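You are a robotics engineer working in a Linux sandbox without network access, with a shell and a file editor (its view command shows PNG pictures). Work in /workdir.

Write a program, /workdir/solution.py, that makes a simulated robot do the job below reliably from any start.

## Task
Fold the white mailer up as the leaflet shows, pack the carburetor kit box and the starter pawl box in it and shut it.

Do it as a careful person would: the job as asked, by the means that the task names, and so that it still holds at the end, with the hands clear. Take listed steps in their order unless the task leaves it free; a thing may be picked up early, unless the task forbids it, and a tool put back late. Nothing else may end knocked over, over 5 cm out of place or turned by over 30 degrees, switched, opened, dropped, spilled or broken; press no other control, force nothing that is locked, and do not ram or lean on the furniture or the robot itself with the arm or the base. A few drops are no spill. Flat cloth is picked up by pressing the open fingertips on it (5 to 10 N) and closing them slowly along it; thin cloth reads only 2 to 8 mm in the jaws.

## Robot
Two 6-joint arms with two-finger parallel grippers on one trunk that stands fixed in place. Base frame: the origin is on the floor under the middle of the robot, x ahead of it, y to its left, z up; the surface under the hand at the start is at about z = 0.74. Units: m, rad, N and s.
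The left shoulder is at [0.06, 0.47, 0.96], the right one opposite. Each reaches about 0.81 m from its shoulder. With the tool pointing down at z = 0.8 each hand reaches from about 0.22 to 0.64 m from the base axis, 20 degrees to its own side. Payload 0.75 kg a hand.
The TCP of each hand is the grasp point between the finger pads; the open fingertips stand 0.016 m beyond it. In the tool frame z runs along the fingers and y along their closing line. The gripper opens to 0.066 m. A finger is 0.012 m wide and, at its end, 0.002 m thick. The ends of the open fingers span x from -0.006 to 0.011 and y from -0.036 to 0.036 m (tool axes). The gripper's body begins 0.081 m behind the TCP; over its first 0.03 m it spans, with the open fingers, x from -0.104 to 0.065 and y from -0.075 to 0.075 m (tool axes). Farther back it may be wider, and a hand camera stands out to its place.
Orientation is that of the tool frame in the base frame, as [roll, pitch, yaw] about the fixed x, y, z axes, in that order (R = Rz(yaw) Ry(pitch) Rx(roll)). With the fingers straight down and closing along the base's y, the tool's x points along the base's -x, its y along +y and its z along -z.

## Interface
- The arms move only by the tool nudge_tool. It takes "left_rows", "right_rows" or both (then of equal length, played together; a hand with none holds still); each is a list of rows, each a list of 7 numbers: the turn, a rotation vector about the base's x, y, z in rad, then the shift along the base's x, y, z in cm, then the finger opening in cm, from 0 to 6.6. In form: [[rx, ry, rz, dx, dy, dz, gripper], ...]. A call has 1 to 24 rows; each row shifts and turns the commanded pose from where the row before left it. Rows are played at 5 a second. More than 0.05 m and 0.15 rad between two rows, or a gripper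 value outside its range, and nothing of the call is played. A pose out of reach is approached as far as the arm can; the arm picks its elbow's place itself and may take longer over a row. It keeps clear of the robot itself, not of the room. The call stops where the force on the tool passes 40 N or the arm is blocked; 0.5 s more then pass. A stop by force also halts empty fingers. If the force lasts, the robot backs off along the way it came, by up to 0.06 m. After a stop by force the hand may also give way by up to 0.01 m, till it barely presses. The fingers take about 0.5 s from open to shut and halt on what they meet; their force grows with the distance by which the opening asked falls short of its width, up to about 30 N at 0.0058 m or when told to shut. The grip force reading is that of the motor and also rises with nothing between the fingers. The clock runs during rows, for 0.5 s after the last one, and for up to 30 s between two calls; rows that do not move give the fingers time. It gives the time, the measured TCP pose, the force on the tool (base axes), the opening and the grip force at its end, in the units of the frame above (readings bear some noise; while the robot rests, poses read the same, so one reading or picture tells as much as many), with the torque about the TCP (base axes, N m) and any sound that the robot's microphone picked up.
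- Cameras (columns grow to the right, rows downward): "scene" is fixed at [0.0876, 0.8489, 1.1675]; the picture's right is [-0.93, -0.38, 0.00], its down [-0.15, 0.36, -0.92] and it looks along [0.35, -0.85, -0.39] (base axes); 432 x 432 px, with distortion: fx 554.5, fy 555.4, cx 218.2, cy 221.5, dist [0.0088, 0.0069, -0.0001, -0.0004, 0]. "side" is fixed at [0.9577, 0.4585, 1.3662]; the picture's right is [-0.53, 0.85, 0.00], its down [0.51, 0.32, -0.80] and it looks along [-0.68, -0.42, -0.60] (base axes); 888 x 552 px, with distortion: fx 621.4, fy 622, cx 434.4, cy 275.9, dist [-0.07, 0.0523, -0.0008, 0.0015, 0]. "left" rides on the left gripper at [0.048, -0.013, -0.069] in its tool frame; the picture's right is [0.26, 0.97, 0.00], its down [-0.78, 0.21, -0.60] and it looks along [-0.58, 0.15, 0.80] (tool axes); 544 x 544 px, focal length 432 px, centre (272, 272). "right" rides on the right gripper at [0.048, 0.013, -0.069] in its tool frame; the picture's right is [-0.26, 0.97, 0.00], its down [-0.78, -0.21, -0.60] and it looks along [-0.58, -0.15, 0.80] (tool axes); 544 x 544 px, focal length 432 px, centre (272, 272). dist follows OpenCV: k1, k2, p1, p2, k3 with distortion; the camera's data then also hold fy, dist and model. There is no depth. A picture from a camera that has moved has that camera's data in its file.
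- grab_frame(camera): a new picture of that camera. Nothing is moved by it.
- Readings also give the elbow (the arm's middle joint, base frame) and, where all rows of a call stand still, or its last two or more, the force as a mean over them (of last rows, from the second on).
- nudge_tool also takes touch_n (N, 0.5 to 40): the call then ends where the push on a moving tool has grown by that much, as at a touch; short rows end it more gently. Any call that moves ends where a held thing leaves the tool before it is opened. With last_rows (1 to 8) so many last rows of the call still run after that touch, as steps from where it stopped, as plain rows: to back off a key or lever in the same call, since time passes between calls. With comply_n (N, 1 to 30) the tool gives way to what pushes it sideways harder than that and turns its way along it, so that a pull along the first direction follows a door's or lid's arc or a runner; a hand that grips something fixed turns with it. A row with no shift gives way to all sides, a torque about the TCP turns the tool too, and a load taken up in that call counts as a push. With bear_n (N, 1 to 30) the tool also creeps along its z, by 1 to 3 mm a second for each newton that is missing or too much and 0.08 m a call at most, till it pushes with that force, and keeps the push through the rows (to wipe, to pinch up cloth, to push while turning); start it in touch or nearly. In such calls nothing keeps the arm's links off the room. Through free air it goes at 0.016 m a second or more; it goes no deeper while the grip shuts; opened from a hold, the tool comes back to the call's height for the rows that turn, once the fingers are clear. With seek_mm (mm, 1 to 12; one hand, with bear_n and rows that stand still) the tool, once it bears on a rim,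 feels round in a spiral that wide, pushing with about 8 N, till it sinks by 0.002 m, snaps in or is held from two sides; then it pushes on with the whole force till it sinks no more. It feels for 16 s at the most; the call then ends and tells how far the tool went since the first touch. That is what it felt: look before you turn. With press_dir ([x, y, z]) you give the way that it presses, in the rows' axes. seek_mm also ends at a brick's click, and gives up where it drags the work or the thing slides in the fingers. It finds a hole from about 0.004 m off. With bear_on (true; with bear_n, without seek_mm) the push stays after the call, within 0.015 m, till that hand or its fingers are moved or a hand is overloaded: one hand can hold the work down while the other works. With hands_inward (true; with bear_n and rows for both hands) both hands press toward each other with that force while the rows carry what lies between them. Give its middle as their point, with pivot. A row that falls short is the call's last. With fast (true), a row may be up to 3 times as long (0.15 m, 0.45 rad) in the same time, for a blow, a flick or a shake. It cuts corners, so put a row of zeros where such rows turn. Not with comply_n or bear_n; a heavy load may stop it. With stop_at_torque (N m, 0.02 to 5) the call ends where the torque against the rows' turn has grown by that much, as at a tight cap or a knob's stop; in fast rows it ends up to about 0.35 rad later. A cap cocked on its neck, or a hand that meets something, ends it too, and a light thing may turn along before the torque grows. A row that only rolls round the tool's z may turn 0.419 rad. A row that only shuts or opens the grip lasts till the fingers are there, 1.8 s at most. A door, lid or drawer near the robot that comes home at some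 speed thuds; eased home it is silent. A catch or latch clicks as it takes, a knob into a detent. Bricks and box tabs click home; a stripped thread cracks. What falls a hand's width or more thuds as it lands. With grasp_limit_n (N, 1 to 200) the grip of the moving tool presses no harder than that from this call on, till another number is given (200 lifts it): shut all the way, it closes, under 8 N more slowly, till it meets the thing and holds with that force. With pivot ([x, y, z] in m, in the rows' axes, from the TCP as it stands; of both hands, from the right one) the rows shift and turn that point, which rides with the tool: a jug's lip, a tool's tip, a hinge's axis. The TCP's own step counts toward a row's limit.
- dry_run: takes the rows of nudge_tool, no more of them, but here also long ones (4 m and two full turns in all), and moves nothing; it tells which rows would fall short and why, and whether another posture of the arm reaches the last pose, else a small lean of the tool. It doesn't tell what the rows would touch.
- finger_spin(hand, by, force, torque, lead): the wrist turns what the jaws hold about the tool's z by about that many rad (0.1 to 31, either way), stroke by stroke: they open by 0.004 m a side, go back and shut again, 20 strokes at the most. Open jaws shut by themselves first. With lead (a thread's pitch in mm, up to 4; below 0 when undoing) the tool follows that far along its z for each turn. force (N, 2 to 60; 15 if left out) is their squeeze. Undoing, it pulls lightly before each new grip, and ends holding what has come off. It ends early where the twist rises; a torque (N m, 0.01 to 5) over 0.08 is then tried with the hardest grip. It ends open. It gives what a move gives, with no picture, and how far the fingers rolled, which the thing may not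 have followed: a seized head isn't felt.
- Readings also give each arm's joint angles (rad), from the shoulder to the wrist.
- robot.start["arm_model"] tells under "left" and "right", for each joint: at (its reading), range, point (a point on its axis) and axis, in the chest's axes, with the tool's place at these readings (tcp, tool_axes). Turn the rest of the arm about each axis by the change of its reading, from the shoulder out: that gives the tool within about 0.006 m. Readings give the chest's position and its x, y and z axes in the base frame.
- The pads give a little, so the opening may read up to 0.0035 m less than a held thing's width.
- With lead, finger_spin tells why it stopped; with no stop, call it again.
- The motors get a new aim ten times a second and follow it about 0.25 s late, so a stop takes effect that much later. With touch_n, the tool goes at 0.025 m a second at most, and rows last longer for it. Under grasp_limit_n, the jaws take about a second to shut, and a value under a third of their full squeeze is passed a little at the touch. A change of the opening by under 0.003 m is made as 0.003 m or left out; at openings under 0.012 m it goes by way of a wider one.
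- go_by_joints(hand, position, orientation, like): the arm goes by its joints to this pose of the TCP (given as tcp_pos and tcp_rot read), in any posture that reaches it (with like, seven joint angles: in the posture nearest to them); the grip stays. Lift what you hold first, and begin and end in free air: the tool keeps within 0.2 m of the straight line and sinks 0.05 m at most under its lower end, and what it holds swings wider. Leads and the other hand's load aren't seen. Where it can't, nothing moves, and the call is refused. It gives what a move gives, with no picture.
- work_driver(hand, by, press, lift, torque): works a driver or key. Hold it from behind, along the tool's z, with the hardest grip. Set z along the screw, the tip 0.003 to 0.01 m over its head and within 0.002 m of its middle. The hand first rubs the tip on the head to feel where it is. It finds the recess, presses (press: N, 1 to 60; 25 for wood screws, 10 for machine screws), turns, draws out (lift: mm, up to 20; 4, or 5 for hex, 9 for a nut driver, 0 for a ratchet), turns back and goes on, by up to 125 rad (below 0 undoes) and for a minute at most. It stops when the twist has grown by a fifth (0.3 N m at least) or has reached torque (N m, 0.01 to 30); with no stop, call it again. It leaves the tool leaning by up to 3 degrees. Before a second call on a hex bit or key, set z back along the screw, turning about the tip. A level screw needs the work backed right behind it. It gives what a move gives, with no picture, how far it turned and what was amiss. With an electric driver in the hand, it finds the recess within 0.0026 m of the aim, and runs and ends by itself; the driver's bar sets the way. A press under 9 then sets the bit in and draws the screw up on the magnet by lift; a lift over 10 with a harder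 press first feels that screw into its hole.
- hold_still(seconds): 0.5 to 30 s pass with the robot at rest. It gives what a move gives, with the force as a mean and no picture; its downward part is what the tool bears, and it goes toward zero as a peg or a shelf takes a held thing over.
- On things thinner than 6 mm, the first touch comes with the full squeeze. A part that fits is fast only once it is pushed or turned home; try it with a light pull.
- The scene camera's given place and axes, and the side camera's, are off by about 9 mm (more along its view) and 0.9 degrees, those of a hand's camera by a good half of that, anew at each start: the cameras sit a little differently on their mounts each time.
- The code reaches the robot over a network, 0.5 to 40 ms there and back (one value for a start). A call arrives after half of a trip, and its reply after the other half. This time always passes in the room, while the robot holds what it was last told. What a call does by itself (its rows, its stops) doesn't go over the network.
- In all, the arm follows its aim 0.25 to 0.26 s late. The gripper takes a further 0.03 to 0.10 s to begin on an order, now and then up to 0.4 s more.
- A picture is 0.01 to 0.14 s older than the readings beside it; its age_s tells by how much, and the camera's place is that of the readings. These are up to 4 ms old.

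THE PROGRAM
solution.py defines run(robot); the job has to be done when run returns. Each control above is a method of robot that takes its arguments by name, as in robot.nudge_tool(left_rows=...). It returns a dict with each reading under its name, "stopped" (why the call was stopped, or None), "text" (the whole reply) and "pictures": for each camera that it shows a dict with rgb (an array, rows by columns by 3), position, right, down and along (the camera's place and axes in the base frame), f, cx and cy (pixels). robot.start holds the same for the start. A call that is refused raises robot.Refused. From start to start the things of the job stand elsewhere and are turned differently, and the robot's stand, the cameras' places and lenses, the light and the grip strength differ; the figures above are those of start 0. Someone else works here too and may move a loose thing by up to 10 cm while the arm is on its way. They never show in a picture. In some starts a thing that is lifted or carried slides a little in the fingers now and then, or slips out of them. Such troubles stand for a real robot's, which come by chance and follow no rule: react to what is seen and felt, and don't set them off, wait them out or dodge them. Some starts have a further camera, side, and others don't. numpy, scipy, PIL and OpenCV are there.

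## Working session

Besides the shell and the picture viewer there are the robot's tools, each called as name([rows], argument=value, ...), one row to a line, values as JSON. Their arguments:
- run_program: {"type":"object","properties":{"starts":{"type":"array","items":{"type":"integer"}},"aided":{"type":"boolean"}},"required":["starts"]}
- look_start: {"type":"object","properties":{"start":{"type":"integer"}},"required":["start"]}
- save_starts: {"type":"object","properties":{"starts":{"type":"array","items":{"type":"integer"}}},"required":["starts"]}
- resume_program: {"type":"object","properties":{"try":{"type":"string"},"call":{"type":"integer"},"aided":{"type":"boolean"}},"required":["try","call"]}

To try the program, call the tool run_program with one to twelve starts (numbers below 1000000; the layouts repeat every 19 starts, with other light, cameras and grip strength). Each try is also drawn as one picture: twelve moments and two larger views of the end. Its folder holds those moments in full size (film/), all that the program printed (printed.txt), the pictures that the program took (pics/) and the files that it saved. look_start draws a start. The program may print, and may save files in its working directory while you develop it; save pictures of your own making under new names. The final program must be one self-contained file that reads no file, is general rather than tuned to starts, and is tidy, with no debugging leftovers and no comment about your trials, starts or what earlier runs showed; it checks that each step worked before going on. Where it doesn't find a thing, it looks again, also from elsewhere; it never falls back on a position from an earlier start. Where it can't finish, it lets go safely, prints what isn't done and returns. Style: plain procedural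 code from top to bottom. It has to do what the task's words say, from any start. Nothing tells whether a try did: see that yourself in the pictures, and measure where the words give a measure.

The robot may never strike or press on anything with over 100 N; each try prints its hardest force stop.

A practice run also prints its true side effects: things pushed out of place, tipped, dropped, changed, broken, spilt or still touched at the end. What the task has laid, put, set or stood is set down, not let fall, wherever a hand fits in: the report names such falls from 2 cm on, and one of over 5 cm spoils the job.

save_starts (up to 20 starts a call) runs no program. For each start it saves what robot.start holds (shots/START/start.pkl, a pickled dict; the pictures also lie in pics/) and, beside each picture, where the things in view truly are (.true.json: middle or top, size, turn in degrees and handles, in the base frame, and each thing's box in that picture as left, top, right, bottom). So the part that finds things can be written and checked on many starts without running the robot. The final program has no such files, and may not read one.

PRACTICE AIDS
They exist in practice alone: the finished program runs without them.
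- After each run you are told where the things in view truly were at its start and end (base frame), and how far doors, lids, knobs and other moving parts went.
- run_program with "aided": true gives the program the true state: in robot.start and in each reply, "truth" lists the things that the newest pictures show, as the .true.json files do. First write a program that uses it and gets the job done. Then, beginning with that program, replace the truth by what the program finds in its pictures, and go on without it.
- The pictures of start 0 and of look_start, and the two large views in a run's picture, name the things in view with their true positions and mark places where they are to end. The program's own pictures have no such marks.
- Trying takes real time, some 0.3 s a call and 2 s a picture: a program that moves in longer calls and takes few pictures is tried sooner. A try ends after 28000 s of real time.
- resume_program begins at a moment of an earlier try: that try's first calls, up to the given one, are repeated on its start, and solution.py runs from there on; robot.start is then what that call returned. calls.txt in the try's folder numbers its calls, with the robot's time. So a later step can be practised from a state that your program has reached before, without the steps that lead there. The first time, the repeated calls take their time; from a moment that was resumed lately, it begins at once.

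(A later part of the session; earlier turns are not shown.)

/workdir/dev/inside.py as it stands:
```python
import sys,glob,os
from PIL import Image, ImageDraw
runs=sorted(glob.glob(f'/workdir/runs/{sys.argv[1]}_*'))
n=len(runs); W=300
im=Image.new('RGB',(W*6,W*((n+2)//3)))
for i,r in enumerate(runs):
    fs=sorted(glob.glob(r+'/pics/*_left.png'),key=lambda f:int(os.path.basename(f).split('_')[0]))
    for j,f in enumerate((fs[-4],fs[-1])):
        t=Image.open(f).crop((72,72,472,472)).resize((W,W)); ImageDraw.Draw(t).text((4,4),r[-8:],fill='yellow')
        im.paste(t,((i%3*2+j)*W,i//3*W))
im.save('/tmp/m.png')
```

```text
truly, at the start (base frame, m): white mailer middle [0.381, -0.11, 0.741], turned -115.0 degrees; carburetor kit box middle [0.361, 0.282, 0.749], turned -26.0 degrees; white mailer inside top [0.384, -0.112, 0.743], turned -115.0 degrees; starter pawl box middle [0.402, -0.329, 0.75], turned -90.0 degrees; white mailer right back ear middle [0.411, -0.244, 0.741], turned to 0.0 degrees (shut 90.0, open 0.0); white mailer right lid wing middle [0.49, -0.275, 0.741], turned to 0.0 degrees (shut 90.0, open 0.0); white mailer left front ear middle [0.35, 0.023, 0.741], turned to -0.0 degrees (shut 90.0, open 0.0); white mailer right outer wall middle [0.328, -0.221, 0.741], turned to -0.0 degrees (shut 90.0, open 0.0); white mailer right wall top middle [0.312, -0.256, 0.741], turned to -0.0 degrees (shut 90.0, open 0.0); white mailer right inner wall middle [0.296, -0.289, 0.741], turned to -0.0 degrees (shut 90.0, open 0.0); white mailer back wall middle [0.459, -0.147, 0.741], turned to -0.0 degrees (shut 90.0, open 0.0); white mailer lid middle [0.535, -0.183, 0.741], turned to -0.0 degrees (shut 90.0, open 0.0); white mailer left wall top middle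 [0.45, 0.035, 0.741], turned to -0.0 degrees (shut 90.0, open 0.0); white mailer left inner wall middle [0.465, 0.068, 0.741], turned to -0.0 degrees (shut 90.0, open 0.0); white mailer left outer wall middle [0.433, 0.001, 0.741], turned to -0.0 degrees (shut 90.0, open 0.0); white mailer tuck flap middle [0.608, -0.218, 0.741], turned to -0.0 degrees (shut 90.0, open 0.0)
truly, at the end (base frame, m): white mailer right wall top middle [0.36, -0.091, 0.81], turned to 93.0 degrees (shut 90.0, open 0.0); white mailer left wall top middle [0.355, 0.079, 0.811], turned to 85.7 degrees (shut 90.0, open 0.0); white mailer right outer wall middle [0.36, -0.094, 0.776], turned to 89.6 degrees (shut 90.0, open 0.0); white mailer left outer wall middle [0.355, 0.083, 0.776], turned to 89.6 degrees (shut 90.0, open 0.0); white mailer right inner wall middle [0.36, -0.087, 0.777], turned to 86.4 degrees (shut 90.0, open 0.0); white mailer left front ear middle [0.326, 0.078, 0.775], turned to 89.5 degrees (shut 90.0, open 0.0); white mailer left inner wall middle [0.355, 0.075, 0.777], turned to 93.7 degrees (shut 90.0, open 0.0); white mailer left lid wing middle [0.357, 0.067, 0.783], turned to 98.7 degrees (shut 90.0, open 0.0); white mailer lid middle [0.358, -0.006, 0.808], turned to 91.3 degrees (shut 90.0, open 0.0); white mailer front wall middle [0.306, -0.007, 0.776], turned to 89.3 degrees (shut 90.0, open 0.0); white mailer tuck flap middle [0.309, -0.007, 0.775], turned to 88.4 degrees (shut 90.0, open 0.0); white mailer back wall middle [0.408, -0.004, 0.776], turned to 91.1 degrees (shut 90.0, open 0.0); yellow towel middle [0.474, -0.715, 0.763], its own corners [[0.461, -0.703, 0.743], [0.436, -0.816, 0.772], [0.4, -0.776, 0.756], [0.578, -0.662, 0.745]], 23%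 lying open
truly, parts that move: white mailer right back ear turns from 90 (shut) to 0 (open) degrees: 0 at the start, -60.4 to 172 on the way, 89.5 at the end; white mailer right lid wing turns from 90 (shut) to 0 (open) degrees: 0 at the start, -16 to 172 on the way, 98.5 at the end; white mailer left front ear turns from 90 (shut) to 0 (open) degrees: -0 at the start, -59 to 172 on the way, 89.5 at the end; white mailer right outer wall turns from 90 (shut) to 0 (open) degrees: -0 at the start, -3.2 to 90.9 on the way, 89.6 at the end; white mailer right wall top turns from 90 (shut) to 0 (open) degrees: -0 at the start, -0 to 98 on the way, 93 at the end; white mailer right inner wall turns from 90 (shut) to 0 (open) degrees: -0 at the start, -0 to 109.7 on the way, 86.4 at the end; white mailer back wall turns from 90 (shut) to 0 (open) degrees: -0 at the start, -0 to 157.4 on the way, 91.1 at the end; white mailer lid turns from 90 (shut) to 0 (open) degrees: -0 at the start, -1.5 to 91.5 on the way, 91.3 at the end
While trying to pack the carburetor kit box: the carburetor kit box is no longer where it was seen.
The mailer is folded, packed and shut.

start 128: the program ran to its end; ended at 1566 s after 885 calls; force stops 0; side effects: none; picture: runs/078_start128/film.png
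truly, at the start (base frame, m): white mailer middle [0.413, 0.094, 0.741], turned 152.0 degrees; carburetor kit box middle [0.347, 0.374, 0.749], turned -75.0 degrees; white mailer inside top [0.411, 0.09, 0.743], turned 152.0 degrees; starter pawl box middle [0.367, -0.269, 0.75], turned 48.0 degrees; white mailer lid middle [0.333, -0.057, 0.741], turned to -0.0 degrees (shut 90.0, open 0.0); white mailer right front ear middle [0.357, 0.219, 0.741], turned to -0.0 degrees (shut 90.0, open 0.0); white mailer back wall middle [0.373, 0.018, 0.741], turned to -0.0 degrees (shut 90.0, open 0.0); white mailer left lid wing middle [0.424, -0.104, 0.741], turned to 0.0 degrees (shut 90.0, open 0.0); white mailer tuck flap middle [0.296, -0.128, 0.741], turned to -0.0 degrees (shut 90.0, open 0.0); white mailer front wall middle [0.453, 0.17, 0.741], turned to 0.0 degrees (shut 90.0, open 0.0); white mailer left back ear middle [0.469, -0.031, 0.741], turned to 0.0 degrees (shut 90.0, open 0.0); white mailer right outer wall middle [0.304, 0.151, 0.741], turned to -0.0 degrees (shut 90.0, open 0.0); white mailer right lid wing middle [0.243, -0.008, 0.741], turned to 0.0 degrees (shut 90.0, open 0.0); white mailer right wall top middle [0.271, 0.169, 0.741], turned to -0.0 degrees (shut 90.0, open 0.0); white mailer right back ear middle [0.278, 0.069, 0.741], turned to 0.0 degrees (shut 90.0, open 0.0); white mailer right inner wall middle [0.238, 0.186, 0.741], turned to -0.0 degrees (shut 90.0, open 0.0)
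truly, at the end (base frame, m): white mailer right wall top middle [0.372, -0.084, 0.81], turned to 90.9 degrees (shut 90.0, open 0.0); white mailer left wall top middle [0.367, 0.086, 0.811], turned to 87.2 degrees (shut 90.0, open 0.0); white mailer right outer wall middle [0.372, -0.087, 0.776], turned to 89.6 degrees (shut 90.0, open 0.0); white mailer left outer wall middle [0.367, 0.09, 0.776], turned to 89.6 degrees (shut 90.0, open 0.0); white mailer left front ear middle [0.338, 0.085, 0.775], turned to 89.5 degrees (shut 90.0, open 0.0); white mailer right inner wall middle [0.371, -0.08, 0.777], turned to 88.5 degrees (shut 90.0, open 0.0); yellow towel middle [0.424, -0.615, 0.763], its own corners [[0.411, -0.603, 0.743], [0.386, -0.716, 0.772], [0.35, -0.676, 0.756], [0.528, -0.562, 0.745]], 23% lying open; white mailer left inner wall middle [0.367, 0.082, 0.777], turned to 92.2 degrees (shut 90.0, open 0.0); white mailer left lid wing middle [0.369, 0.074, 0.783], turned to 98.7 degrees (shut 90.0, open 0.0); white mailer lid middle [0.37, 0.001, 0.808], turned to 91.4 degrees (shut 90.0, open 0.0); white mailer front wall middle [0.317, 0.0, 0.776], turned to 89.3 degrees (shut 90.0, open 0.0); white mailer tuck flap middle [0.32, 0.0, 0.775], turned to 88.3 degrees (shut 90.0, open 0.0); white mailer back wall middle [0.42, 0.002, 0.776], turned to 91.1 degrees (shut 90.0, open 0.0)
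truly, parts that move: white mailer lid turns from 90 (shut) to 0 (open) degrees: -0 at the start, -1.6 to 91.5 on the way, 91.4 at the end; white mailer right front ear turns from 90 (shut) to 0 (open) degrees: -0 at the start, -52.8 to 172 on the way, 89.5 at the end; white mailer back wall turns from 90 (shut) to 0 (open) degrees: -0 at the start, -0 to 158.4 on the way, 91.1 at the end; white mailer left lid wing turns from 90 (shut) to 0 (open) degrees: 0 at the start, 0 to 172 on the way, 98.7 at the end; white mailer tuck flap turns from 90 (shut) to 0 (open) degrees: -0 at the start, -0.7 to 146.6 on the way, 88.3 at the end; white mailer front wall turns from 90 (shut) to 0 (open) degrees: 0 at the start, 0 to 155.3 on the way, 89.3 at the end; white mailer left back ear turns from 90 (shut) to 0 (open) degrees: 0 at the start, -63.5 to 172 on the way, 89.5 at the end; white mailer right outer wall turns from 90 (shut) to 0 (open) degrees: -0 at the start, -5 to 90.6 on the way, 89.6 at the end
The mailer is folded, packed and shut.

start 130: the program ran to its end; ended at 1429 s after 799 calls; force stops 0; side effects: none; picture: runs/078_start130/film.png
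truly, at the start (base frame, m): white mailer middle [0.307, 0.005, 0.741], turned -117.0 degrees; carburetor kit box middle [0.376, 0.293, 0.749], turned 94.0 degrees; white mailer inside top [0.31, 0.003, 0.743], turned -117.0 degrees; starter pawl box middle [0.339, -0.313, 0.75], turned 2.0 degrees; white mailer left outer wall middle [0.363, 0.114, 0.741], turned to -0.0 degrees (shut 90.0, open 0.0); white mailer left wall top middle [0.38, 0.148, 0.741], turned to -0.0 degrees (shut 90.0, open 0.0); white mailer left front ear middle [0.281, 0.139, 0.741], turned to -0.0 degrees (shut 90.0, open 0.0); white mailer left inner wall middle [0.397, 0.181, 0.741], turned to -0.0 degrees (shut 90.0, open 0.0); white mailer left back ear middle [0.431, 0.062, 0.741], turned to 0.0 degrees (shut 90.0, open 0.0); white mailer front wall middle [0.23, 0.044, 0.741], turned to 0.0 degrees (shut 90.0, open 0.0); white mailer back wall middle [0.383, -0.035, 0.741], turned to -0.0 degrees (shut 90.0, open 0.0); white mailer left lid wing middle [0.504, 0.018, 0.741], turned to 0.0 degrees (shut 90.0, open 0.0); white mailer right back ear middle [0.332, -0.13, 0.741], turned to 0.0 degrees (shut 90.0, open 0.0); white mailer right wall top middle [0.233, -0.138, 0.741], turned to -0.0 degrees (shut 90.0, open 0.0); white mailer right outer wall middle [0.25, -0.105, 0.741], turned to -0.0 degrees (shut 90.0, open 0.0); white mailer right inner wall middle [0.216, -0.171, 0.741], turned to -0.0 degrees (shut 90.0, open 0.0)
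truly, at the end (base frame, m): white mailer right wall top middle [0.364, -0.089, 0.81], turned to 94.1 degrees (shut 90.0, open 0.0); white mailer left wall top middle [0.362, 0.081, 0.81], turned to 94.0 degrees (shut 90.0, open 0.0); white mailer right outer wall middle [0.364, -0.093, 0.776], turned to 89.6 degrees (shut 90.0, open 0.0); white mailer right inner wall middle [0.364, -0.086, 0.776], turned to 85.3 degrees (shut 90.0, open 0.0); white mailer left outer wall middle [0.362, 0.084, 0.776], turned to 89.6 degrees (shut 90.0, open 0.0); white mailer left front ear middle [0.332, 0.081, 0.775], turned to 89.5 degrees (shut 90.0, open 0.0); yellow towel middle [0.424, -0.614, 0.763], its own corners [[0.411, -0.603, 0.743], [0.386, -0.716, 0.772], [0.351, -0.676, 0.756], [0.528, -0.562, 0.745]], 23% lying open; white mailer left inner wall middle [0.362, 0.077, 0.776], turned to 85.4 degrees (shut 90.0, open 0.0); white mailer left lid wing middle [0.364, 0.069, 0.783], turned to 98.7 degrees (shut 90.0, open 0.0); white mailer lid middle [0.363, -0.004, 0.808], turned to 91.3 degrees (shut 90.0, open 0.0); white mailer front wall middle [0.311, -0.005, 0.776], turned to 89.3 degrees (shut 90.0, open 0.0); white mailer tuck flap middle [0.314, -0.005, 0.775], turned to 88.3 degrees (shut 90.0, open 0.0); white mailer back wall middle [0.414, -0.003, 0.776], turned to 91.1 degrees (shut 90.0, open 0.0)
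truly, parts that move: white mailer left outer wall turns from 90 (shut) to 0 (open) degrees: -0 at the start, -9.5 to 90.6 on the way, 89.6 at the end; white mailer left wall top turns from 90 (shut) to 0 (open) degrees: -0 at the start, -0 to 99 on the way, 94 at the end; white mailer left front ear turns from 90 (shut) to 0 (open) degrees: -0 at the start, -61.9 to 172 on the way, 89.5 at the end; white mailer left inner wall turns from 90 (shut) to 0 (open) degrees: -0 at the start, -0 to 109.6 on the way, 85.4 at the end; white mailer left back ear turns from 90 (shut) to 0 (open) degrees: 0 at the start, -68.5 to 172 on the way, 89.5 at the end; white mailer front wall turns from 90 (shut) to 0 (open) degrees: 0 at the start, 0 to 158 on the way, 89.3 at the end; white mailer back wall turns from 90 (shut) to 0 (open) degrees: -0 at the start, -0 to 159.8 on the way, 91.1 at the end; white mailer left lid wing turns from 90 (shut) to 0 (open) degrees: 0 at the start, 0 to 172 on the way, 98.7 at the end
While trying to set the starter pawl box aside: the right hand was stopped on its way.
The mailer is folded, packed and shut.

start 148: the program ran to its end; ended at 1371 s after 779 calls; force stops 1, the hardest at 40 N; side effects: none; picture: runs/078_start148/film.png
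truly, at the start (base frame, m): white mailer middle [0.347, -0.026, 0.741], turned -86.0 degrees; carburetor kit box middle [0.329, 0.338, 0.749], turned 42.0 degrees; white mailer inside top [0.351, -0.026, 0.743], turned -86.0 degrees; starter pawl box middle [0.292, -0.367, 0.75], turned -39.0 degrees; white mailer right wall top middle [0.358, -0.187, 0.741], turned to -0.0 degrees (shut 90.0, open 0.0); white mailer right outer wall middle [0.356, -0.149, 0.741], turned to -0.0 degrees (shut 90.0, open 0.0); white mailer right inner wall middle [0.361, -0.224, 0.741], turned to -0.0 degrees (shut 90.0, open 0.0); white mailer right back ear middle [0.439, -0.128, 0.741], turned to 0.0 degrees (shut 90.0, open 0.0); white mailer right front ear middle [0.27, -0.14, 0.741], turned to -0.0 degrees (shut 90.0, open 0.0); white mailer right lid wing middle [0.524, -0.116, 0.741], turned to 0.0 degrees (shut 90.0, open 0.0); white mailer back wall middle [0.433, -0.02, 0.741], turned to -0.0 degrees (shut 90.0, open 0.0); white mailer front wall middle [0.261, -0.033, 0.741], turned to 0.0 degrees (shut 90.0, open 0.0); white mailer lid middle [0.517, -0.014, 0.741], turned to -0.0 degrees (shut 90.0, open 0.0); white mailer left front ear middle [0.255, 0.075, 0.741], turned to -0.0 degrees (shut 90.0, open 0.0); white mailer left wall top middle [0.335, 0.134, 0.741], turned to -0.0 degrees (shut 90.0, open 0.0); white mailer left outer wall middle [0.338, 0.096, 0.741], turned to -0.0 degrees (shut 90.0, open 0.0)
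truly, at the end (base frame, m): white mailer middle [0.333, -0.002, 0.741], turned -98.0 degrees; white mailer left wall top middle [0.346, 0.082, 0.811], turned to 85.0 degrees (shut 90.0, open 0.0); white mailer right wall top middle [0.321, -0.087, 0.811], turned to 85.7 degrees (shut 90.0, open 0.0); white mailer left front ear middle [0.317, 0.086, 0.775], turned to 89.5 degrees (shut 90.0, open 0.0); white mailer left outer wall middle [0.346, 0.085, 0.776], turned to 89.6 degrees (shut 90.0, open 0.0); white mailer right outer wall middle [0.321, -0.09, 0.776], turned to 89.6 degrees (shut 90.0, open 0.0); white mailer left inner wall middle [0.345, 0.078, 0.777], turned to 94.4 degrees (shut 90.0, open 0.0); white mailer right inner wall middle [0.322, -0.083, 0.777], turned to 93.6 degrees (shut 90.0, open 0.0); white mailer left lid wing middle [0.346, 0.07, 0.784], turned to 98.7 degrees (shut 90.0, open 0.0); white mailer lid middle [0.334, -0.002, 0.809], turned to 90.6 degrees (shut 90.0, open 0.0); yellow towel middle [0.474, -0.664, 0.763], its own corners [[0.461, -0.653, 0.743], [0.436, -0.766, 0.772], [0.401, -0.725, 0.756], [0.578, -0.612, 0.745]], 23% lying open; white mailer tuck flap middle [0.285, 0.005, 0.777], turned to 89.1 degrees (shut 90.0, open 0.0); white mailer front wall middle [0.282, 0.005, 0.776], turned to 89.2 degrees (shut 90.0, open 0.0); white mailer back wall middle [0.384, -0.009, 0.776], turned to 91.1 degrees (shut 90.0, open 0.0)
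truly, parts that move: white mailer right wall top turns from 90 (shut) to 0 (open) degrees: -0 at the start, -0 to 92 on the way, 85.7 at the end; white mailer right outer wall turns from 90 (shut) to 0 (open) degrees: -0 at the start, -5.8 to 91.2 on the way, 89.6 at the end; white mailer right inner wall turns from 90 (shut) to 0 (open) degrees: -0 at the start, -0 to 111.2 on the way, 93.6 at the end; white mailer right back ear turns from 90 (shut) to 0 (open) degrees: 0 at the start, -49 to 172 on the way, 89.5 at the end; white mailer right front ear turns from 90 (shut) to 0 (open) degrees: -0 at the start, -29.7 to 172 on the way, 89.5 at the end; white mailer right lid wing turns from 90 (shut) to 0 (open) degrees: 0 at the start, -16.5 to 172 on the way, 98.6 at the end; white mailer back wall turns from 90 (shut) to 0 (open) degrees: -0 at the start, -0 to 154 on the way, 91.1 at the end; white mailer front wall turns from 90 (shut) to 0 (open) degrees: 0 at the start, 0 to 149.2 on the way, 89.2 at the end
The mailer is folded, packed and shut.
```

```bash
cd /workdir && cmp solution.py bak/solution_078.py && echo same && python dev/inside.py 078; ls runs | tail -15
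```

```text
same
077_start117
077_start118
077_start129
078_start119
078_start120
078_start121
078_start122
078_start123
078_start124
078_start125
078_start126
078_start127
078_start128
078_start130
078_start148
```

View /tmp/m.png

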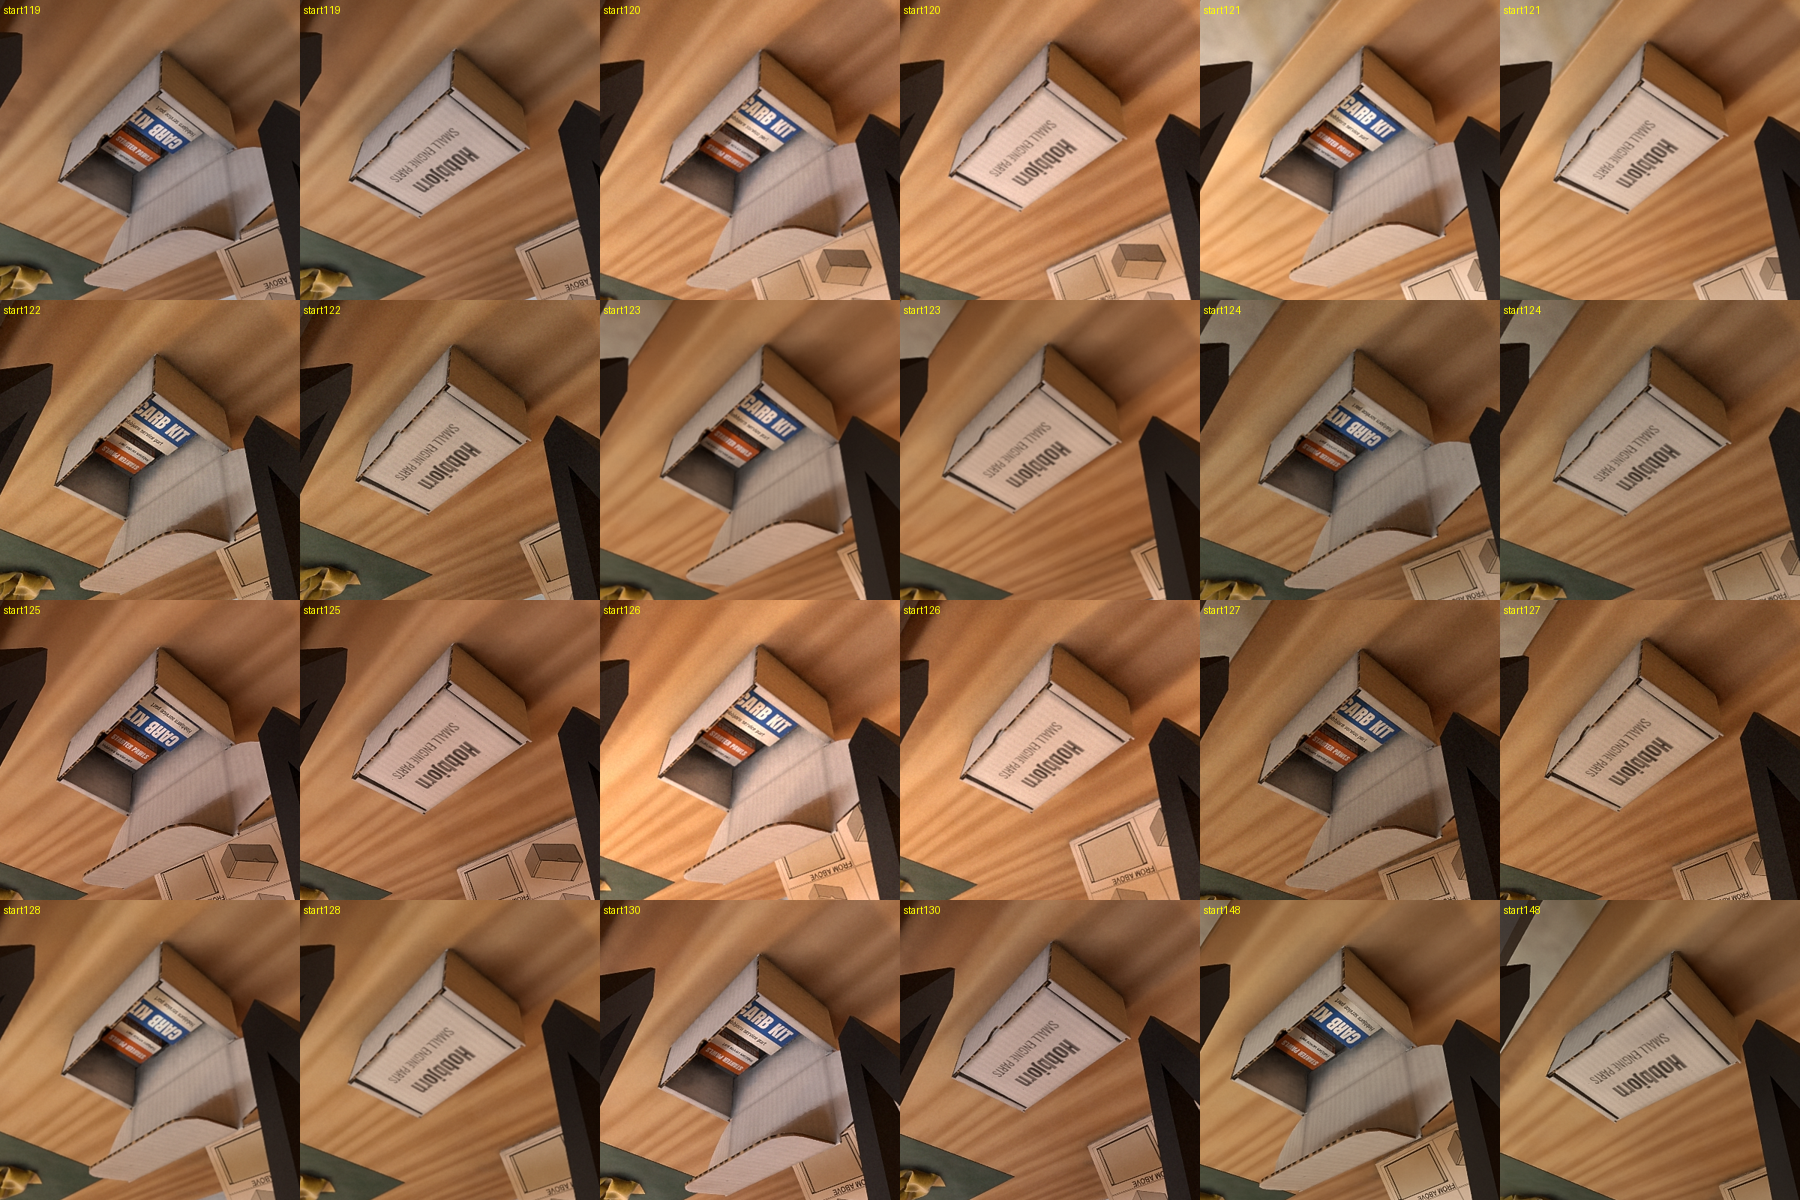

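```bash
cd /workdir && ls runs/078_start148 runs/078_start130; cat runs/078_start148/printed.txt; cat runs/078_start130/printed.txt; grep -n -i "stop" runs/078_start148/calls.txt | cut -c1-300 | head -30; echo; grep -n -i "stop" runs/078_start130/calls.txt | cut -c1-300 | head -30
```

```text
runs/078_start130:
calls.txt
film
film.png
pics
printed.txt
solution.py

runs/078_start148:
calls.txt
film
film.png
pics
printed.txt
solution.py
The mailer is folded, packed and shut.
While trying to set the starter pawl box aside: the right hand was stopped on its way.
The mailer is folded, packed and shut.
```

```bash
cd /workdir && wc -l runs/078_start148/calls.txt runs/078_start130/calls.txt; tail -60 runs/078_start148/calls.txt | cut -c1-260; ls runs/078_start148/pics | grep png | tail -30
```

```text
  779 runs/078_start148/calls.txt
  799 runs/078_start130/calls.txt
 1578 total
720 1274.2 s nudge_tool
721 1275.1 s nudge_tool
722 1276.4 s nudge_tool
723 1278.3 s nudge_tool
724 1279.2 s nudge_tool
725 1280.5 s nudge_tool
726 1281.7 s nudge_tool
727 1282.8 s nudge_tool
728 1283.7 s nudge_tool
729 1284.6 s nudge_tool
730 1288.1 s hold_still
731 1289.0 s nudge_tool
732 1290.3 s nudge_tool
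733 1292.0 s nudge_tool
734 1294.1 s nudge_tool
735 1299.3 s nudge_tool
736 1304.1 s nudge_tool
737 1304.1 s grab_frame
738 1304.2 s grab_frame
739 1304.4 s grab_frame
740 1304.4 s grab_frame
741 1311.8 s nudge_tool
742 1313.7 s nudge_tool
743 1314.6 s nudge_tool
744 1315.5 s nudge_tool
745 1316.4 s nudge_tool
746 1317.5 s nudge_tool
747 1318.2 s nudge_tool
748 1319.9 s nudge_tool
749 1325.2 s nudge_tool
750 1326.7 s nudge_tool
751 1327.8 s nudge_tool
752 1329.0 s nudge_tool
753 1331.0 s nudge_tool
754 1332.3 s nudge_tool
755 1333.8 s nudge_tool
756 1334.6 s go_by_joints
757 1335.4 s go_by_joints
758 1336.3 s nudge_tool
759 1337.4 s nudge_tool
760 1339.2 s nudge_tool
761 1340.0 s go_by_joints
762 1340.7 s go_by_joints
763 1341.4 s nudge_tool
764 1342.7 s nudge_tool
765 1344.0 s nudge_tool
766 1345.4 s nudge_tool
767 1346.6 s nudge_tool
768 1347.7 s nudge_tool
769 1351.2 s hold_still
770 1354.5 s nudge_tool
771 1356.8 s nudge_tool
772 1362.2 s nudge_tool
773 1363.3 s nudge_tool
774 1363.4 s grab_frame
775 1363.5 s grab_frame
776 1363.7 s grab_frame
777 1363.8 s grab_frame
778 1368.4 s nudge_tool
779 1370.9 s nudge_tool
659_left.png
663_left.png
664_right.png
666_scene.png
667_side.png
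670_right.png
672_right.png
678_right.png
690_right.png
696_right.png
700_left.png
701_right.png
702_scene.png
703_side.png
726_left.png
727_right.png
728_scene.png
729_side.png
754_left.png
755_right.png
756_scene.png
757_side.png
782_left.png
783_right.png
784_scene.png
785_side.png
819_left.png
820_right.png
821_scene.png
822_side.png
```

View /workdir/runs/078_start148/film.png

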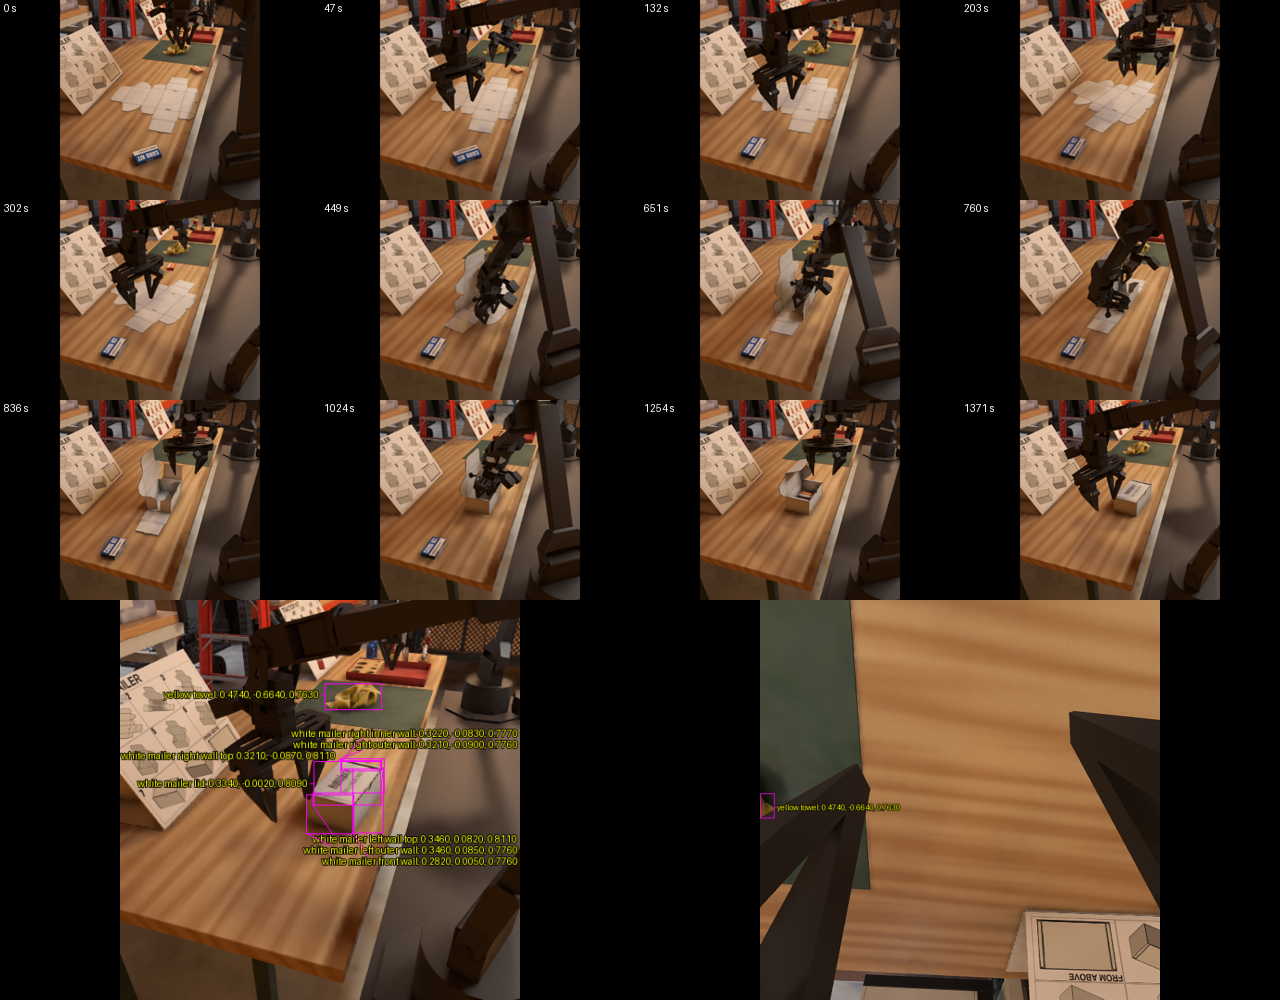

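```bash
cd /workdir && wc -l solution.py src/* && cat src/h_job.py
```

```text
  2101 solution.py
   273 src/a_base.py
   110 src/b_model.py
   123 src/b_route.py
   236 src/c_see.py
   150 src/d_cal.py
   389 src/e_look.py
   445 src/f_fold.py
   300 src/g_pack.py
   123 src/h_job.py
  4250 total


# ---------------------------------------------------------------- the job

BLANK_PLACE = np.array([0.37, 0.0, np.radians(-105)])  # where the front and back walls are folded
EAR_PLACE = np.array([0.385, 0.0, np.radians(-90)])  # where the ears are folded, well off the robot's platform
BOX_PLACE = np.array([0.36, 0.0, np.radians(-90)])  # where all the rest is done


def attempt(what, action, *arguments):
    """Do a step; where it gets stuck, let go and draw back."""
    trace(("STEP", what))
    try:
        action(*arguments)
    except Stuck as trouble:
        print("While trying to %s: %s." % (what, trouble))
        trace(("STUCK", str(trouble)))
        retreat()


def until(done, what, action, *arguments, tries=4, doubt=()):
    """Do a step and look at the result, again if need be, until it is seen to be done."""
    for _ in range(tries):
        if done():
            return
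        attempt(what, action, *arguments)
        look(*doubt)
    if not done():
        raise Stuck("could not " + what)


def fold(name, least, action, *arguments, doubt=()):
    """Work on a crease until it is seen to rest beyond the least angle."""
    until(lambda: NOW["folds"][name] > least, "fold the " + name, action, *arguments, doubt=(name, *doubt))


def straighten(place):
    until(lambda: is_at(place, 0.015, 5), "set the mailer straight", slide_by_wall, "right", place)


def make_room(goal):
    """Move the small boxes aside where they lie in the way of the work."""
    for name in SLOTS:
        area, least = work_area(goal), 0.008
        for _ in range(4):
            box = look_for_box(name)
            if clearance(box, area) >= least:
                break
            attempt("set the %s aside" % name, set_aside, name, area)
            if NOW["boxes"][name] is not box:
                least = min(least, clearance(NOW["boxes"][name], area) - 0.008)


def lay_out():
    """Find everything, calibrate, and bring the flat blank to where both hands can work on it."""
    find_blank()
    find_leaflet(calibrate(VIEWS[::2]))
    trace(("leaflet", NOW["leaflet"]))
    make_room(BLANK_PLACE)
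    until(lambda: is_at(BLANK_PLACE), "slide the blank between the arms", drag, BLANK_PLACE, tries=12)
    park(*SIDE)
    calibrate(VIEWS)
    make_room(BLANK_PLACE)


def fold_walls():
    fold("back", 30, start_wall, "right", 1, doubt=["right back ear"])
    until(lambda: is_at(BLANK_PLACE), "slide the blank between the arms", drag, BLANK_PLACE)
    fold("back", 83, flatten_back, doubt=["lid"])
    fold("front", 30, start_wall, "left", -1, doubt=["left front ear"])
    fold("front", 83, flatten_front)


def fold_ears():
    for hand in ("right", "left"):
        straighten(EAR_PLACE)
        fold(hand + " back ear", 85, fold_ear, hand, 1, doubt=["back"])
        fold(hand + " front ear", 85, fold_ear, hand, -1, doubt=["front"])


def fold_sides():
    """Raise and lock each side. A wall that leans outward is first set upright by its far ear."""
    for hand in ("right", "left"):
        straighten(BOX_PLACE)
        fold(hand + " outer", 30, raise_side, hand, doubt=[hand + " top"])
        for wall, end in (("back", 1), ("front", -1)):
            if NOW["folds"][wall] < 84 and NOW["folds"][OTHER[hand] + " outer"] < 20:
                attempt("set the %s wall upright" % wall, fold_ear, OTHER[hand], end)
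                look(wall)
        fold(hand + " outer", 85, lock_side, hand, doubt=[hand + " top", hand + " inner"])


def pack_boxes():
    for name in SLOTS:
        until(lambda: name in NOW["packed"], "pack the " + name, pack, name, tries=6)


def shut():
    fold("flap", 65, fold_flap, "right", doubt=["lid"])
    for hand in ("right", "left"):
        fold(hand + " wing", 88, fold_wing, hand, doubt=["lid"])
    straighten(BOX_PLACE)
    fold("lid", 85, shut_lid, "right", doubt=["flap"])


STAGES = {"laying the blank out": lay_out, "raising the front and back walls": fold_walls,
          "folding the ears in": fold_ears, "locking the side walls": fold_sides,
          "packing the two boxes": pack_boxes, "shutting the lid": shut}


def run(robot):
    """Go through the stages in their order; where one cannot be finished, let go and say what is left."""
    begin(robot)
    left = list(STAGES)
    try:
        while left:
            STAGES[left[0]]()
            left.pop(0)
        print("The mailer is folded, packed and shut.")
    except Stuck as trouble:
        print("Stopped: %s. Not done: %s." % (trouble, "; ".join(left)))
        attempt("let go", retreat)
    attempt("draw the hands back", park, *SIDE)
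```

```bash
cd /workdir && cat src/a_base.py
```

```text
"""Fold the white mailer, pack the carburetor kit box and the starter pawl box in it, and shut it.

The flat blank serves as a target on which both arms and all cameras are calibrated. From then on a model of the
mailer, its place and the angle of each crease, is fitted to new pictures after every step, and a step that did not
take is done again. Card springs back, so each crease is bent well beyond the angle at which it is to rest.

A pose is (position, axes) of the fingertips in the base frame, in m. Places on the mailer are in mm in its own frame:
X to the right along its floor, Y toward its lid, z up from the table. They are given for its right side and mirrored
for the left hand. Angles of folds and of the tool are in degrees.
"""
import cv2
import numpy as np
from scipy.ndimage import map_coordinates
from scipy.optimize import least_squares
from scipy.spatial.transform import Rotation

# ---------------------------------------------------------------- figures

TABLE = 0.74
CARD = 0.0028
SIDE = {"left": 1, "right": -1}
OTHER = {"left": "right", "right": "left"}
FIXED = ("scene", "side")
EX, EY, EZ = np.eye(3)

UPPER_ARM, FOREARM, HAND = np.hypot(0.3, 0.06), 0.3, 0.1997
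TIP = np.array([0.0036, 0.0, 0.016])  # middle of the fingers' ends, from the TCP
STIFFNESS = np.array([70.0, 265.0, 227.0, 78.0, 75.0, 30.0])  # of each joint, N m / rad
OPEN = 66.0

NOW = {}  # the robot, its last reply and what is known of the mailer
ARM = {}  # per hand: command, grip and calibration


class Stuck(Exception):
    """A step that cannot be finished."""


# ---------------------------------------------------------------- geometry

def unit(v):
    v = np.asarray(v, float)
    return v / np.linalg.norm(v)


def rot(v):
    return cv2.Rodrigues(np.asarray(v, float))[0]


def rotvec(R):
    return Rotation.from_matrix(R).as_rotvec()


def turn(axis, degrees):
    return rot(np.asarray(axis, float) * np.radians(degrees))


def tilted(azimuth, tilt, spin=0.0):
    """Tool axes: leaning by tilt from straight down, pointing toward azimuth, spun about z."""
    return turn(EZ, azimuth) @ turn(EY, 180 - tilt) @ turn(EZ, spin)


def shoulder(hand):
    return np.array([0.06, 0.47 * SIDE[hand], 0.96])


def forward(hand, q):
    """TCP pose for six joint angles."""
    s = -SIDE[hand]
    R = rot(EZ * s * q[0]) @ rot(EY * q[1])
    p = shoulder(hand) + R @ [0.06, 0, 0.3]
    R = R @ rot(EY * q[2]) @ rot(EZ * s * q[3])
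    p = p + R[:, 2] * FOREARM
    R = R @ rot(EY * q[4]) @ rot(EZ * s * q[5])
    return p + R[:, 2] * HAND, R


def inverse(hand, p, R):
    """Joint angles for a TCP pose; the arm is stretched out where the pose is too far."""
    s = -SIDE[hand]
    w = p - HAND * R[:, 2] - shoulder(hand)
    d = min(np.linalg.norm(w), UPPER_ARM + FOREARM - 1e-5)
    swing, crank = np.arctan2(w[1], w[0]), np.arctan2(0.06, 0.3)
    lift = np.arctan2(np.hypot(w[0], w[1]), w[2]) - crank
    lift -= np.arccos((UPPER_ARM ** 2 + d * d - FOREARM ** 2) / (2 * UPPER_ARM * d))
    elbow = np.pi + crank - np.arccos((UPPER_ARM ** 2 + FOREARM ** 2 - d * d) / (2 * UPPER_ARM * FOREARM))
    M = (rot(EZ * swing) @ rot(EY * (lift + elbow))).T @ R
    return np.array([s * swing, lift, elbow, s * np.arctan2(M[1, 2], M[0, 2]),
                     np.arccos(np.clip(M[2, 2], -1, 1)), s * np.arctan2(M[2, 1], -M[2, 0])])


def tip_from_joints(hand, q, cal=None):
    """True fingertip pose for joint readings. cal: joint offsets, shoulder shift, tool shift."""
    cal = ARM[hand]["cal"] if cal is None else cal
    p, R = forward(hand, q + cal[:6])
    return p + cal[6:9] + R @ (TIP + cal[9:12]), R


def joints_for_tip(hand, pose):
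    cal = ARM[hand]["cal"]
    p, R = pose
    return inverse(hand, p - cal[6:9] - R @ (TIP + cal[9:12]), R) - cal[:6]


def read_pose(hand, reply):
    return np.array(reply[hand + "_tcp_pos"]), Rotation.from_euler("xyz", reply[hand + "_tcp_rot"]).as_matrix()


def joints(hand):
    return inverse(hand, *read_pose(hand, NOW["reply"]))


def tip(hand):
    return tip_from_joints(hand, joints(hand))


def reachable(hand, pose):
    q = joints_for_tip(hand, pose)
    return q[1] < 1.2 and 0.5 < q[2] < 2.45 and abs(q[3]) < 2.6 and 0.2 < q[4] < 2.1 and abs(q[5]) < 2.95


def jacobian(hand, q):
    return np.array([tip_from_joints(hand, q + step)[0] - tip_from_joints(hand, q - step)[0]
                     for step in np.eye(6) * 1e-4]).T / 2e-4


def pressed(hand, pose, force):
    """The pose to aim at, so that the soft arm pushes with this force on something at that pose."""
    q = joints_for_tip(hand, pose)
    return tip_from_joints(hand, q + jacobian(hand, q).T @ force / STIFFNESS)


def droop(q):
    """How far each joint gives under the arm's own weight."""
    s, c = np.sin(q[1] + q[2]), np.cos(q[1] + q[2])
    elbow = 0.06 * np.cos(q[1]) + 0.3 * np.sin(q[1])
    hand = 0.3 * s + 0.1 * (np.cos(q[4]) * s + np.sin(q[4]) * np.cos(q[3]) * c)
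    return np.array([0, 0.063 * elbow + 0.026 * hand, 0.03 * hand, -0.02 * np.sin(q[4]) * np.sin(q[3]) * s,
                     0.007 * (np.sin(q[4]) * c + np.cos(q[4]) * np.cos(q[3]) * s), 0])


def trail(q):
    """How far each joint trails its aim by friction."""
    return np.array([5.5, 4.0, 6.2, 1.2, 2.0, 5.5]) * 1e-3 + np.abs(droop(q)) * [0, 0.5, 0.2, 0.1, 0, 0]


def blend(a, b, t):
    return a[0] + (b[0] - a[0]) * t, rot(rotvec(b[1] @ a[1].T) * t) @ a[1]


# ---------------------------------------------------------------- moving

def begin(robot):
    NOW.update(robot=robot, reply=robot.start, place=None, folds=dict.fromkeys(PANELS, 0.0), boxes={}, leaflet=0.58,
               carrying=None, clicks=0, packed=[])
    for hand in SIDE:
        ARM[hand] = dict(cal=np.zeros(15), sag=np.zeros(6), mount=nominal_mount(hand), pictures=[],
                         grip=round(robot.start[hand + "_finger_gap"] * 1000, 1))
    command_anew({hand: park_pose(hand) for hand in outward(SIDE)})


def restart_command(hand):
    """After a stop the robot's command is the measured pose."""
    ARM[hand].update(command=read_pose(hand, NOW["reply"]), aim=joints(hand), goal=tip(hand), way=np.zeros(6))


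def command_anew(poses):
    """Send both hands to fingertip poses given outright, so that the rows' starting point is known."""
    for _ in range(3):
        stopped = False
        for hand, pose in poses.items():
            q = joints_for_tip(hand, pose)
            p, R = forward(hand, q - droop(q) - ARM[hand]["sag"])
            try:
                NOW["reply"] = NOW["robot"].go_by_joints(
                    hand=hand, position=p.tolist(), orientation=Rotation.from_matrix(R).as_euler("xyz").tolist(),
                    like=list(NOW["reply"][hand + "_joint angles"]))
                ARM[hand].update(command=(p, R), aim=q, goal=pose, way=np.zeros(6))
                stopped |= bool(NOW["reply"]["stopped"])
            except NOW["robot"].Refused:
                trace(("REFUSED", hand))
                restart_command(hand)
        if not stopped:
            return
    for hand in poses:
        restart_command(hand)


def play(paths, grips=None, free=False, **options):
    """Play one fingertip pose a row, leading each joint by its friction. True if not stopped.

    After a move in free air the joints' sag is learnt from where they came to rest.
    """
    count = len(next(iter(paths.values())))
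    for first in range(0, count, 24):
        rows = {}
        for hand, path in paths.items():
            arm = ARM[hand]
            rows[hand + "_rows"] = []
            for i in range(first, min(first + 24, count)):
                if grips and hand in grips:
                    arm["grip"] = float(np.broadcast_to(grips[hand], count)[i])
                q = joints_for_tip(hand, path[i])
                arm["way"] = np.clip(arm["way"] + (q - arm["aim"]) / 0.001, -1, 1)
                p, R = forward(hand, q - droop(q) - arm["sag"] + arm["way"] * trail(q))
                spin, shift = rotvec(R @ arm["command"][1].T), p - arm["command"][0]
                spin *= min(1, 0.148 / (np.linalg.norm(spin) + 1e-9))
                shift *= min(1, 0.049 / (np.linalg.norm(shift) + 1e-9))
                rows[hand + "_rows"].append([*map(float, spin), *map(float, shift * 100), arm["grip"] / 10])
                arm.update(aim=q, goal=path[i], command=(arm["command"][0] + shift, rot(spin) @ arm["command"][1]))
        try:
            reply = NOW["reply"] = NOW["robot"].nudge_tool(**rows, **options)
        except NOW["robot"].Refused as refusal:
            raise Stuck("a move was refused (%s)" % refusal)
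        NOW["clicks"] += "click" in reply["text"]
        if "left the tool" in (reply["stopped"] or ""):
            row = min(first + int(reply["stopped"].split()[3]), count) - 1
            command_anew({hand: paths[hand][row] if hand in paths else ARM[hand]["goal"] for hand in SIDE})
            rest = {hand: np.broadcast_to(values, count)[row:] for hand, values in (grips or {}).items()}
            return not NOW["carrying"] and play({hand: path[row:] for hand, path in paths.items()}, rest, **options)
        if reply["stopped"] or any("hand out of reach" in key for key in reply):
            for hand in SIDE if reply["stopped"] else paths:
                restart_command(hand)
            short = max(np.linalg.norm(tip(hand)[0] - paths[hand][-1][0]) for hand in paths)
            return not reply["stopped"] and short < 0.015
    if free:
        for hand in paths:
            arm = ARM[hand]
            arm["aim"] = joints(hand)
            arm["sag"] += 0.5 * (arm["aim"] - inverse(hand, *arm["command"]) - droop(arm["aim"])
                                 + arm["way"] * trail(arm["aim"]) - arm["sag"])
    return True


def spaced(hand, poses, step):
    """Distance along a chain of poses from the hand's last goal on, in rows of step mm."""
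    chain = [ARM[hand]["goal"]] + poses
    return [max(np.linalg.norm(b[0] - a[0]) * 1000 / step, np.linalg.norm(rotvec(b[1] @ a[1].T)) / 0.1)
            for a, b in zip(chain, chain[1:])]


def move(step=15.0, grips=None, free=False, options=None, **goals):
    """Straight lines through each hand's pose or list of poses, both hands in step."""
    goals = {hand: goal if isinstance(goal, list) else [goal] for hand, goal in goals.items()}
    legs = max(len(poses) for poses in goals.values())
    goals = {hand: poses + poses[-1:] * (legs - len(poses)) for hand, poses in goals.items()}
    counts = np.ceil(np.max([spaced(hand, poses, step) for hand, poses in goals.items()], axis=0) + 1e-6)
    paths = {}
    for hand, poses in goals.items():
        chain = [ARM[hand]["goal"]] + poses
        paths[hand] = [blend(a, b, k / n) for a, b, n in zip(chain, chain[1:], counts) for k in np.arange(1, n + 1)]
    return play(paths, grips, free, **(options or {}))


def settle(hand):
    """In free air: correct until the fingertips are where they were sent."""
    for _ in range(3):
        if np.linalg.norm(tip(hand)[0] - ARM[hand]["goal"][0]) > 0.0015:
            play({hand: [ARM[hand]["goal"]] * 2}, free=True)


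def grip(rows=3, options=None, **openings):
    """Open or shut hands (mm) where they stand."""
    play({hand: [ARM[hand]["goal"]] * rows for hand in openings}, openings, **(options or {}))


def gap(hand):
    return NOW["reply"][hand + "_finger_gap"] * 1000


def dwell(seconds):
    """Keep a crease bent for a while, so that the card takes the fold."""
    NOW["reply"] = NOW["robot"].hold_still(seconds=seconds)
```

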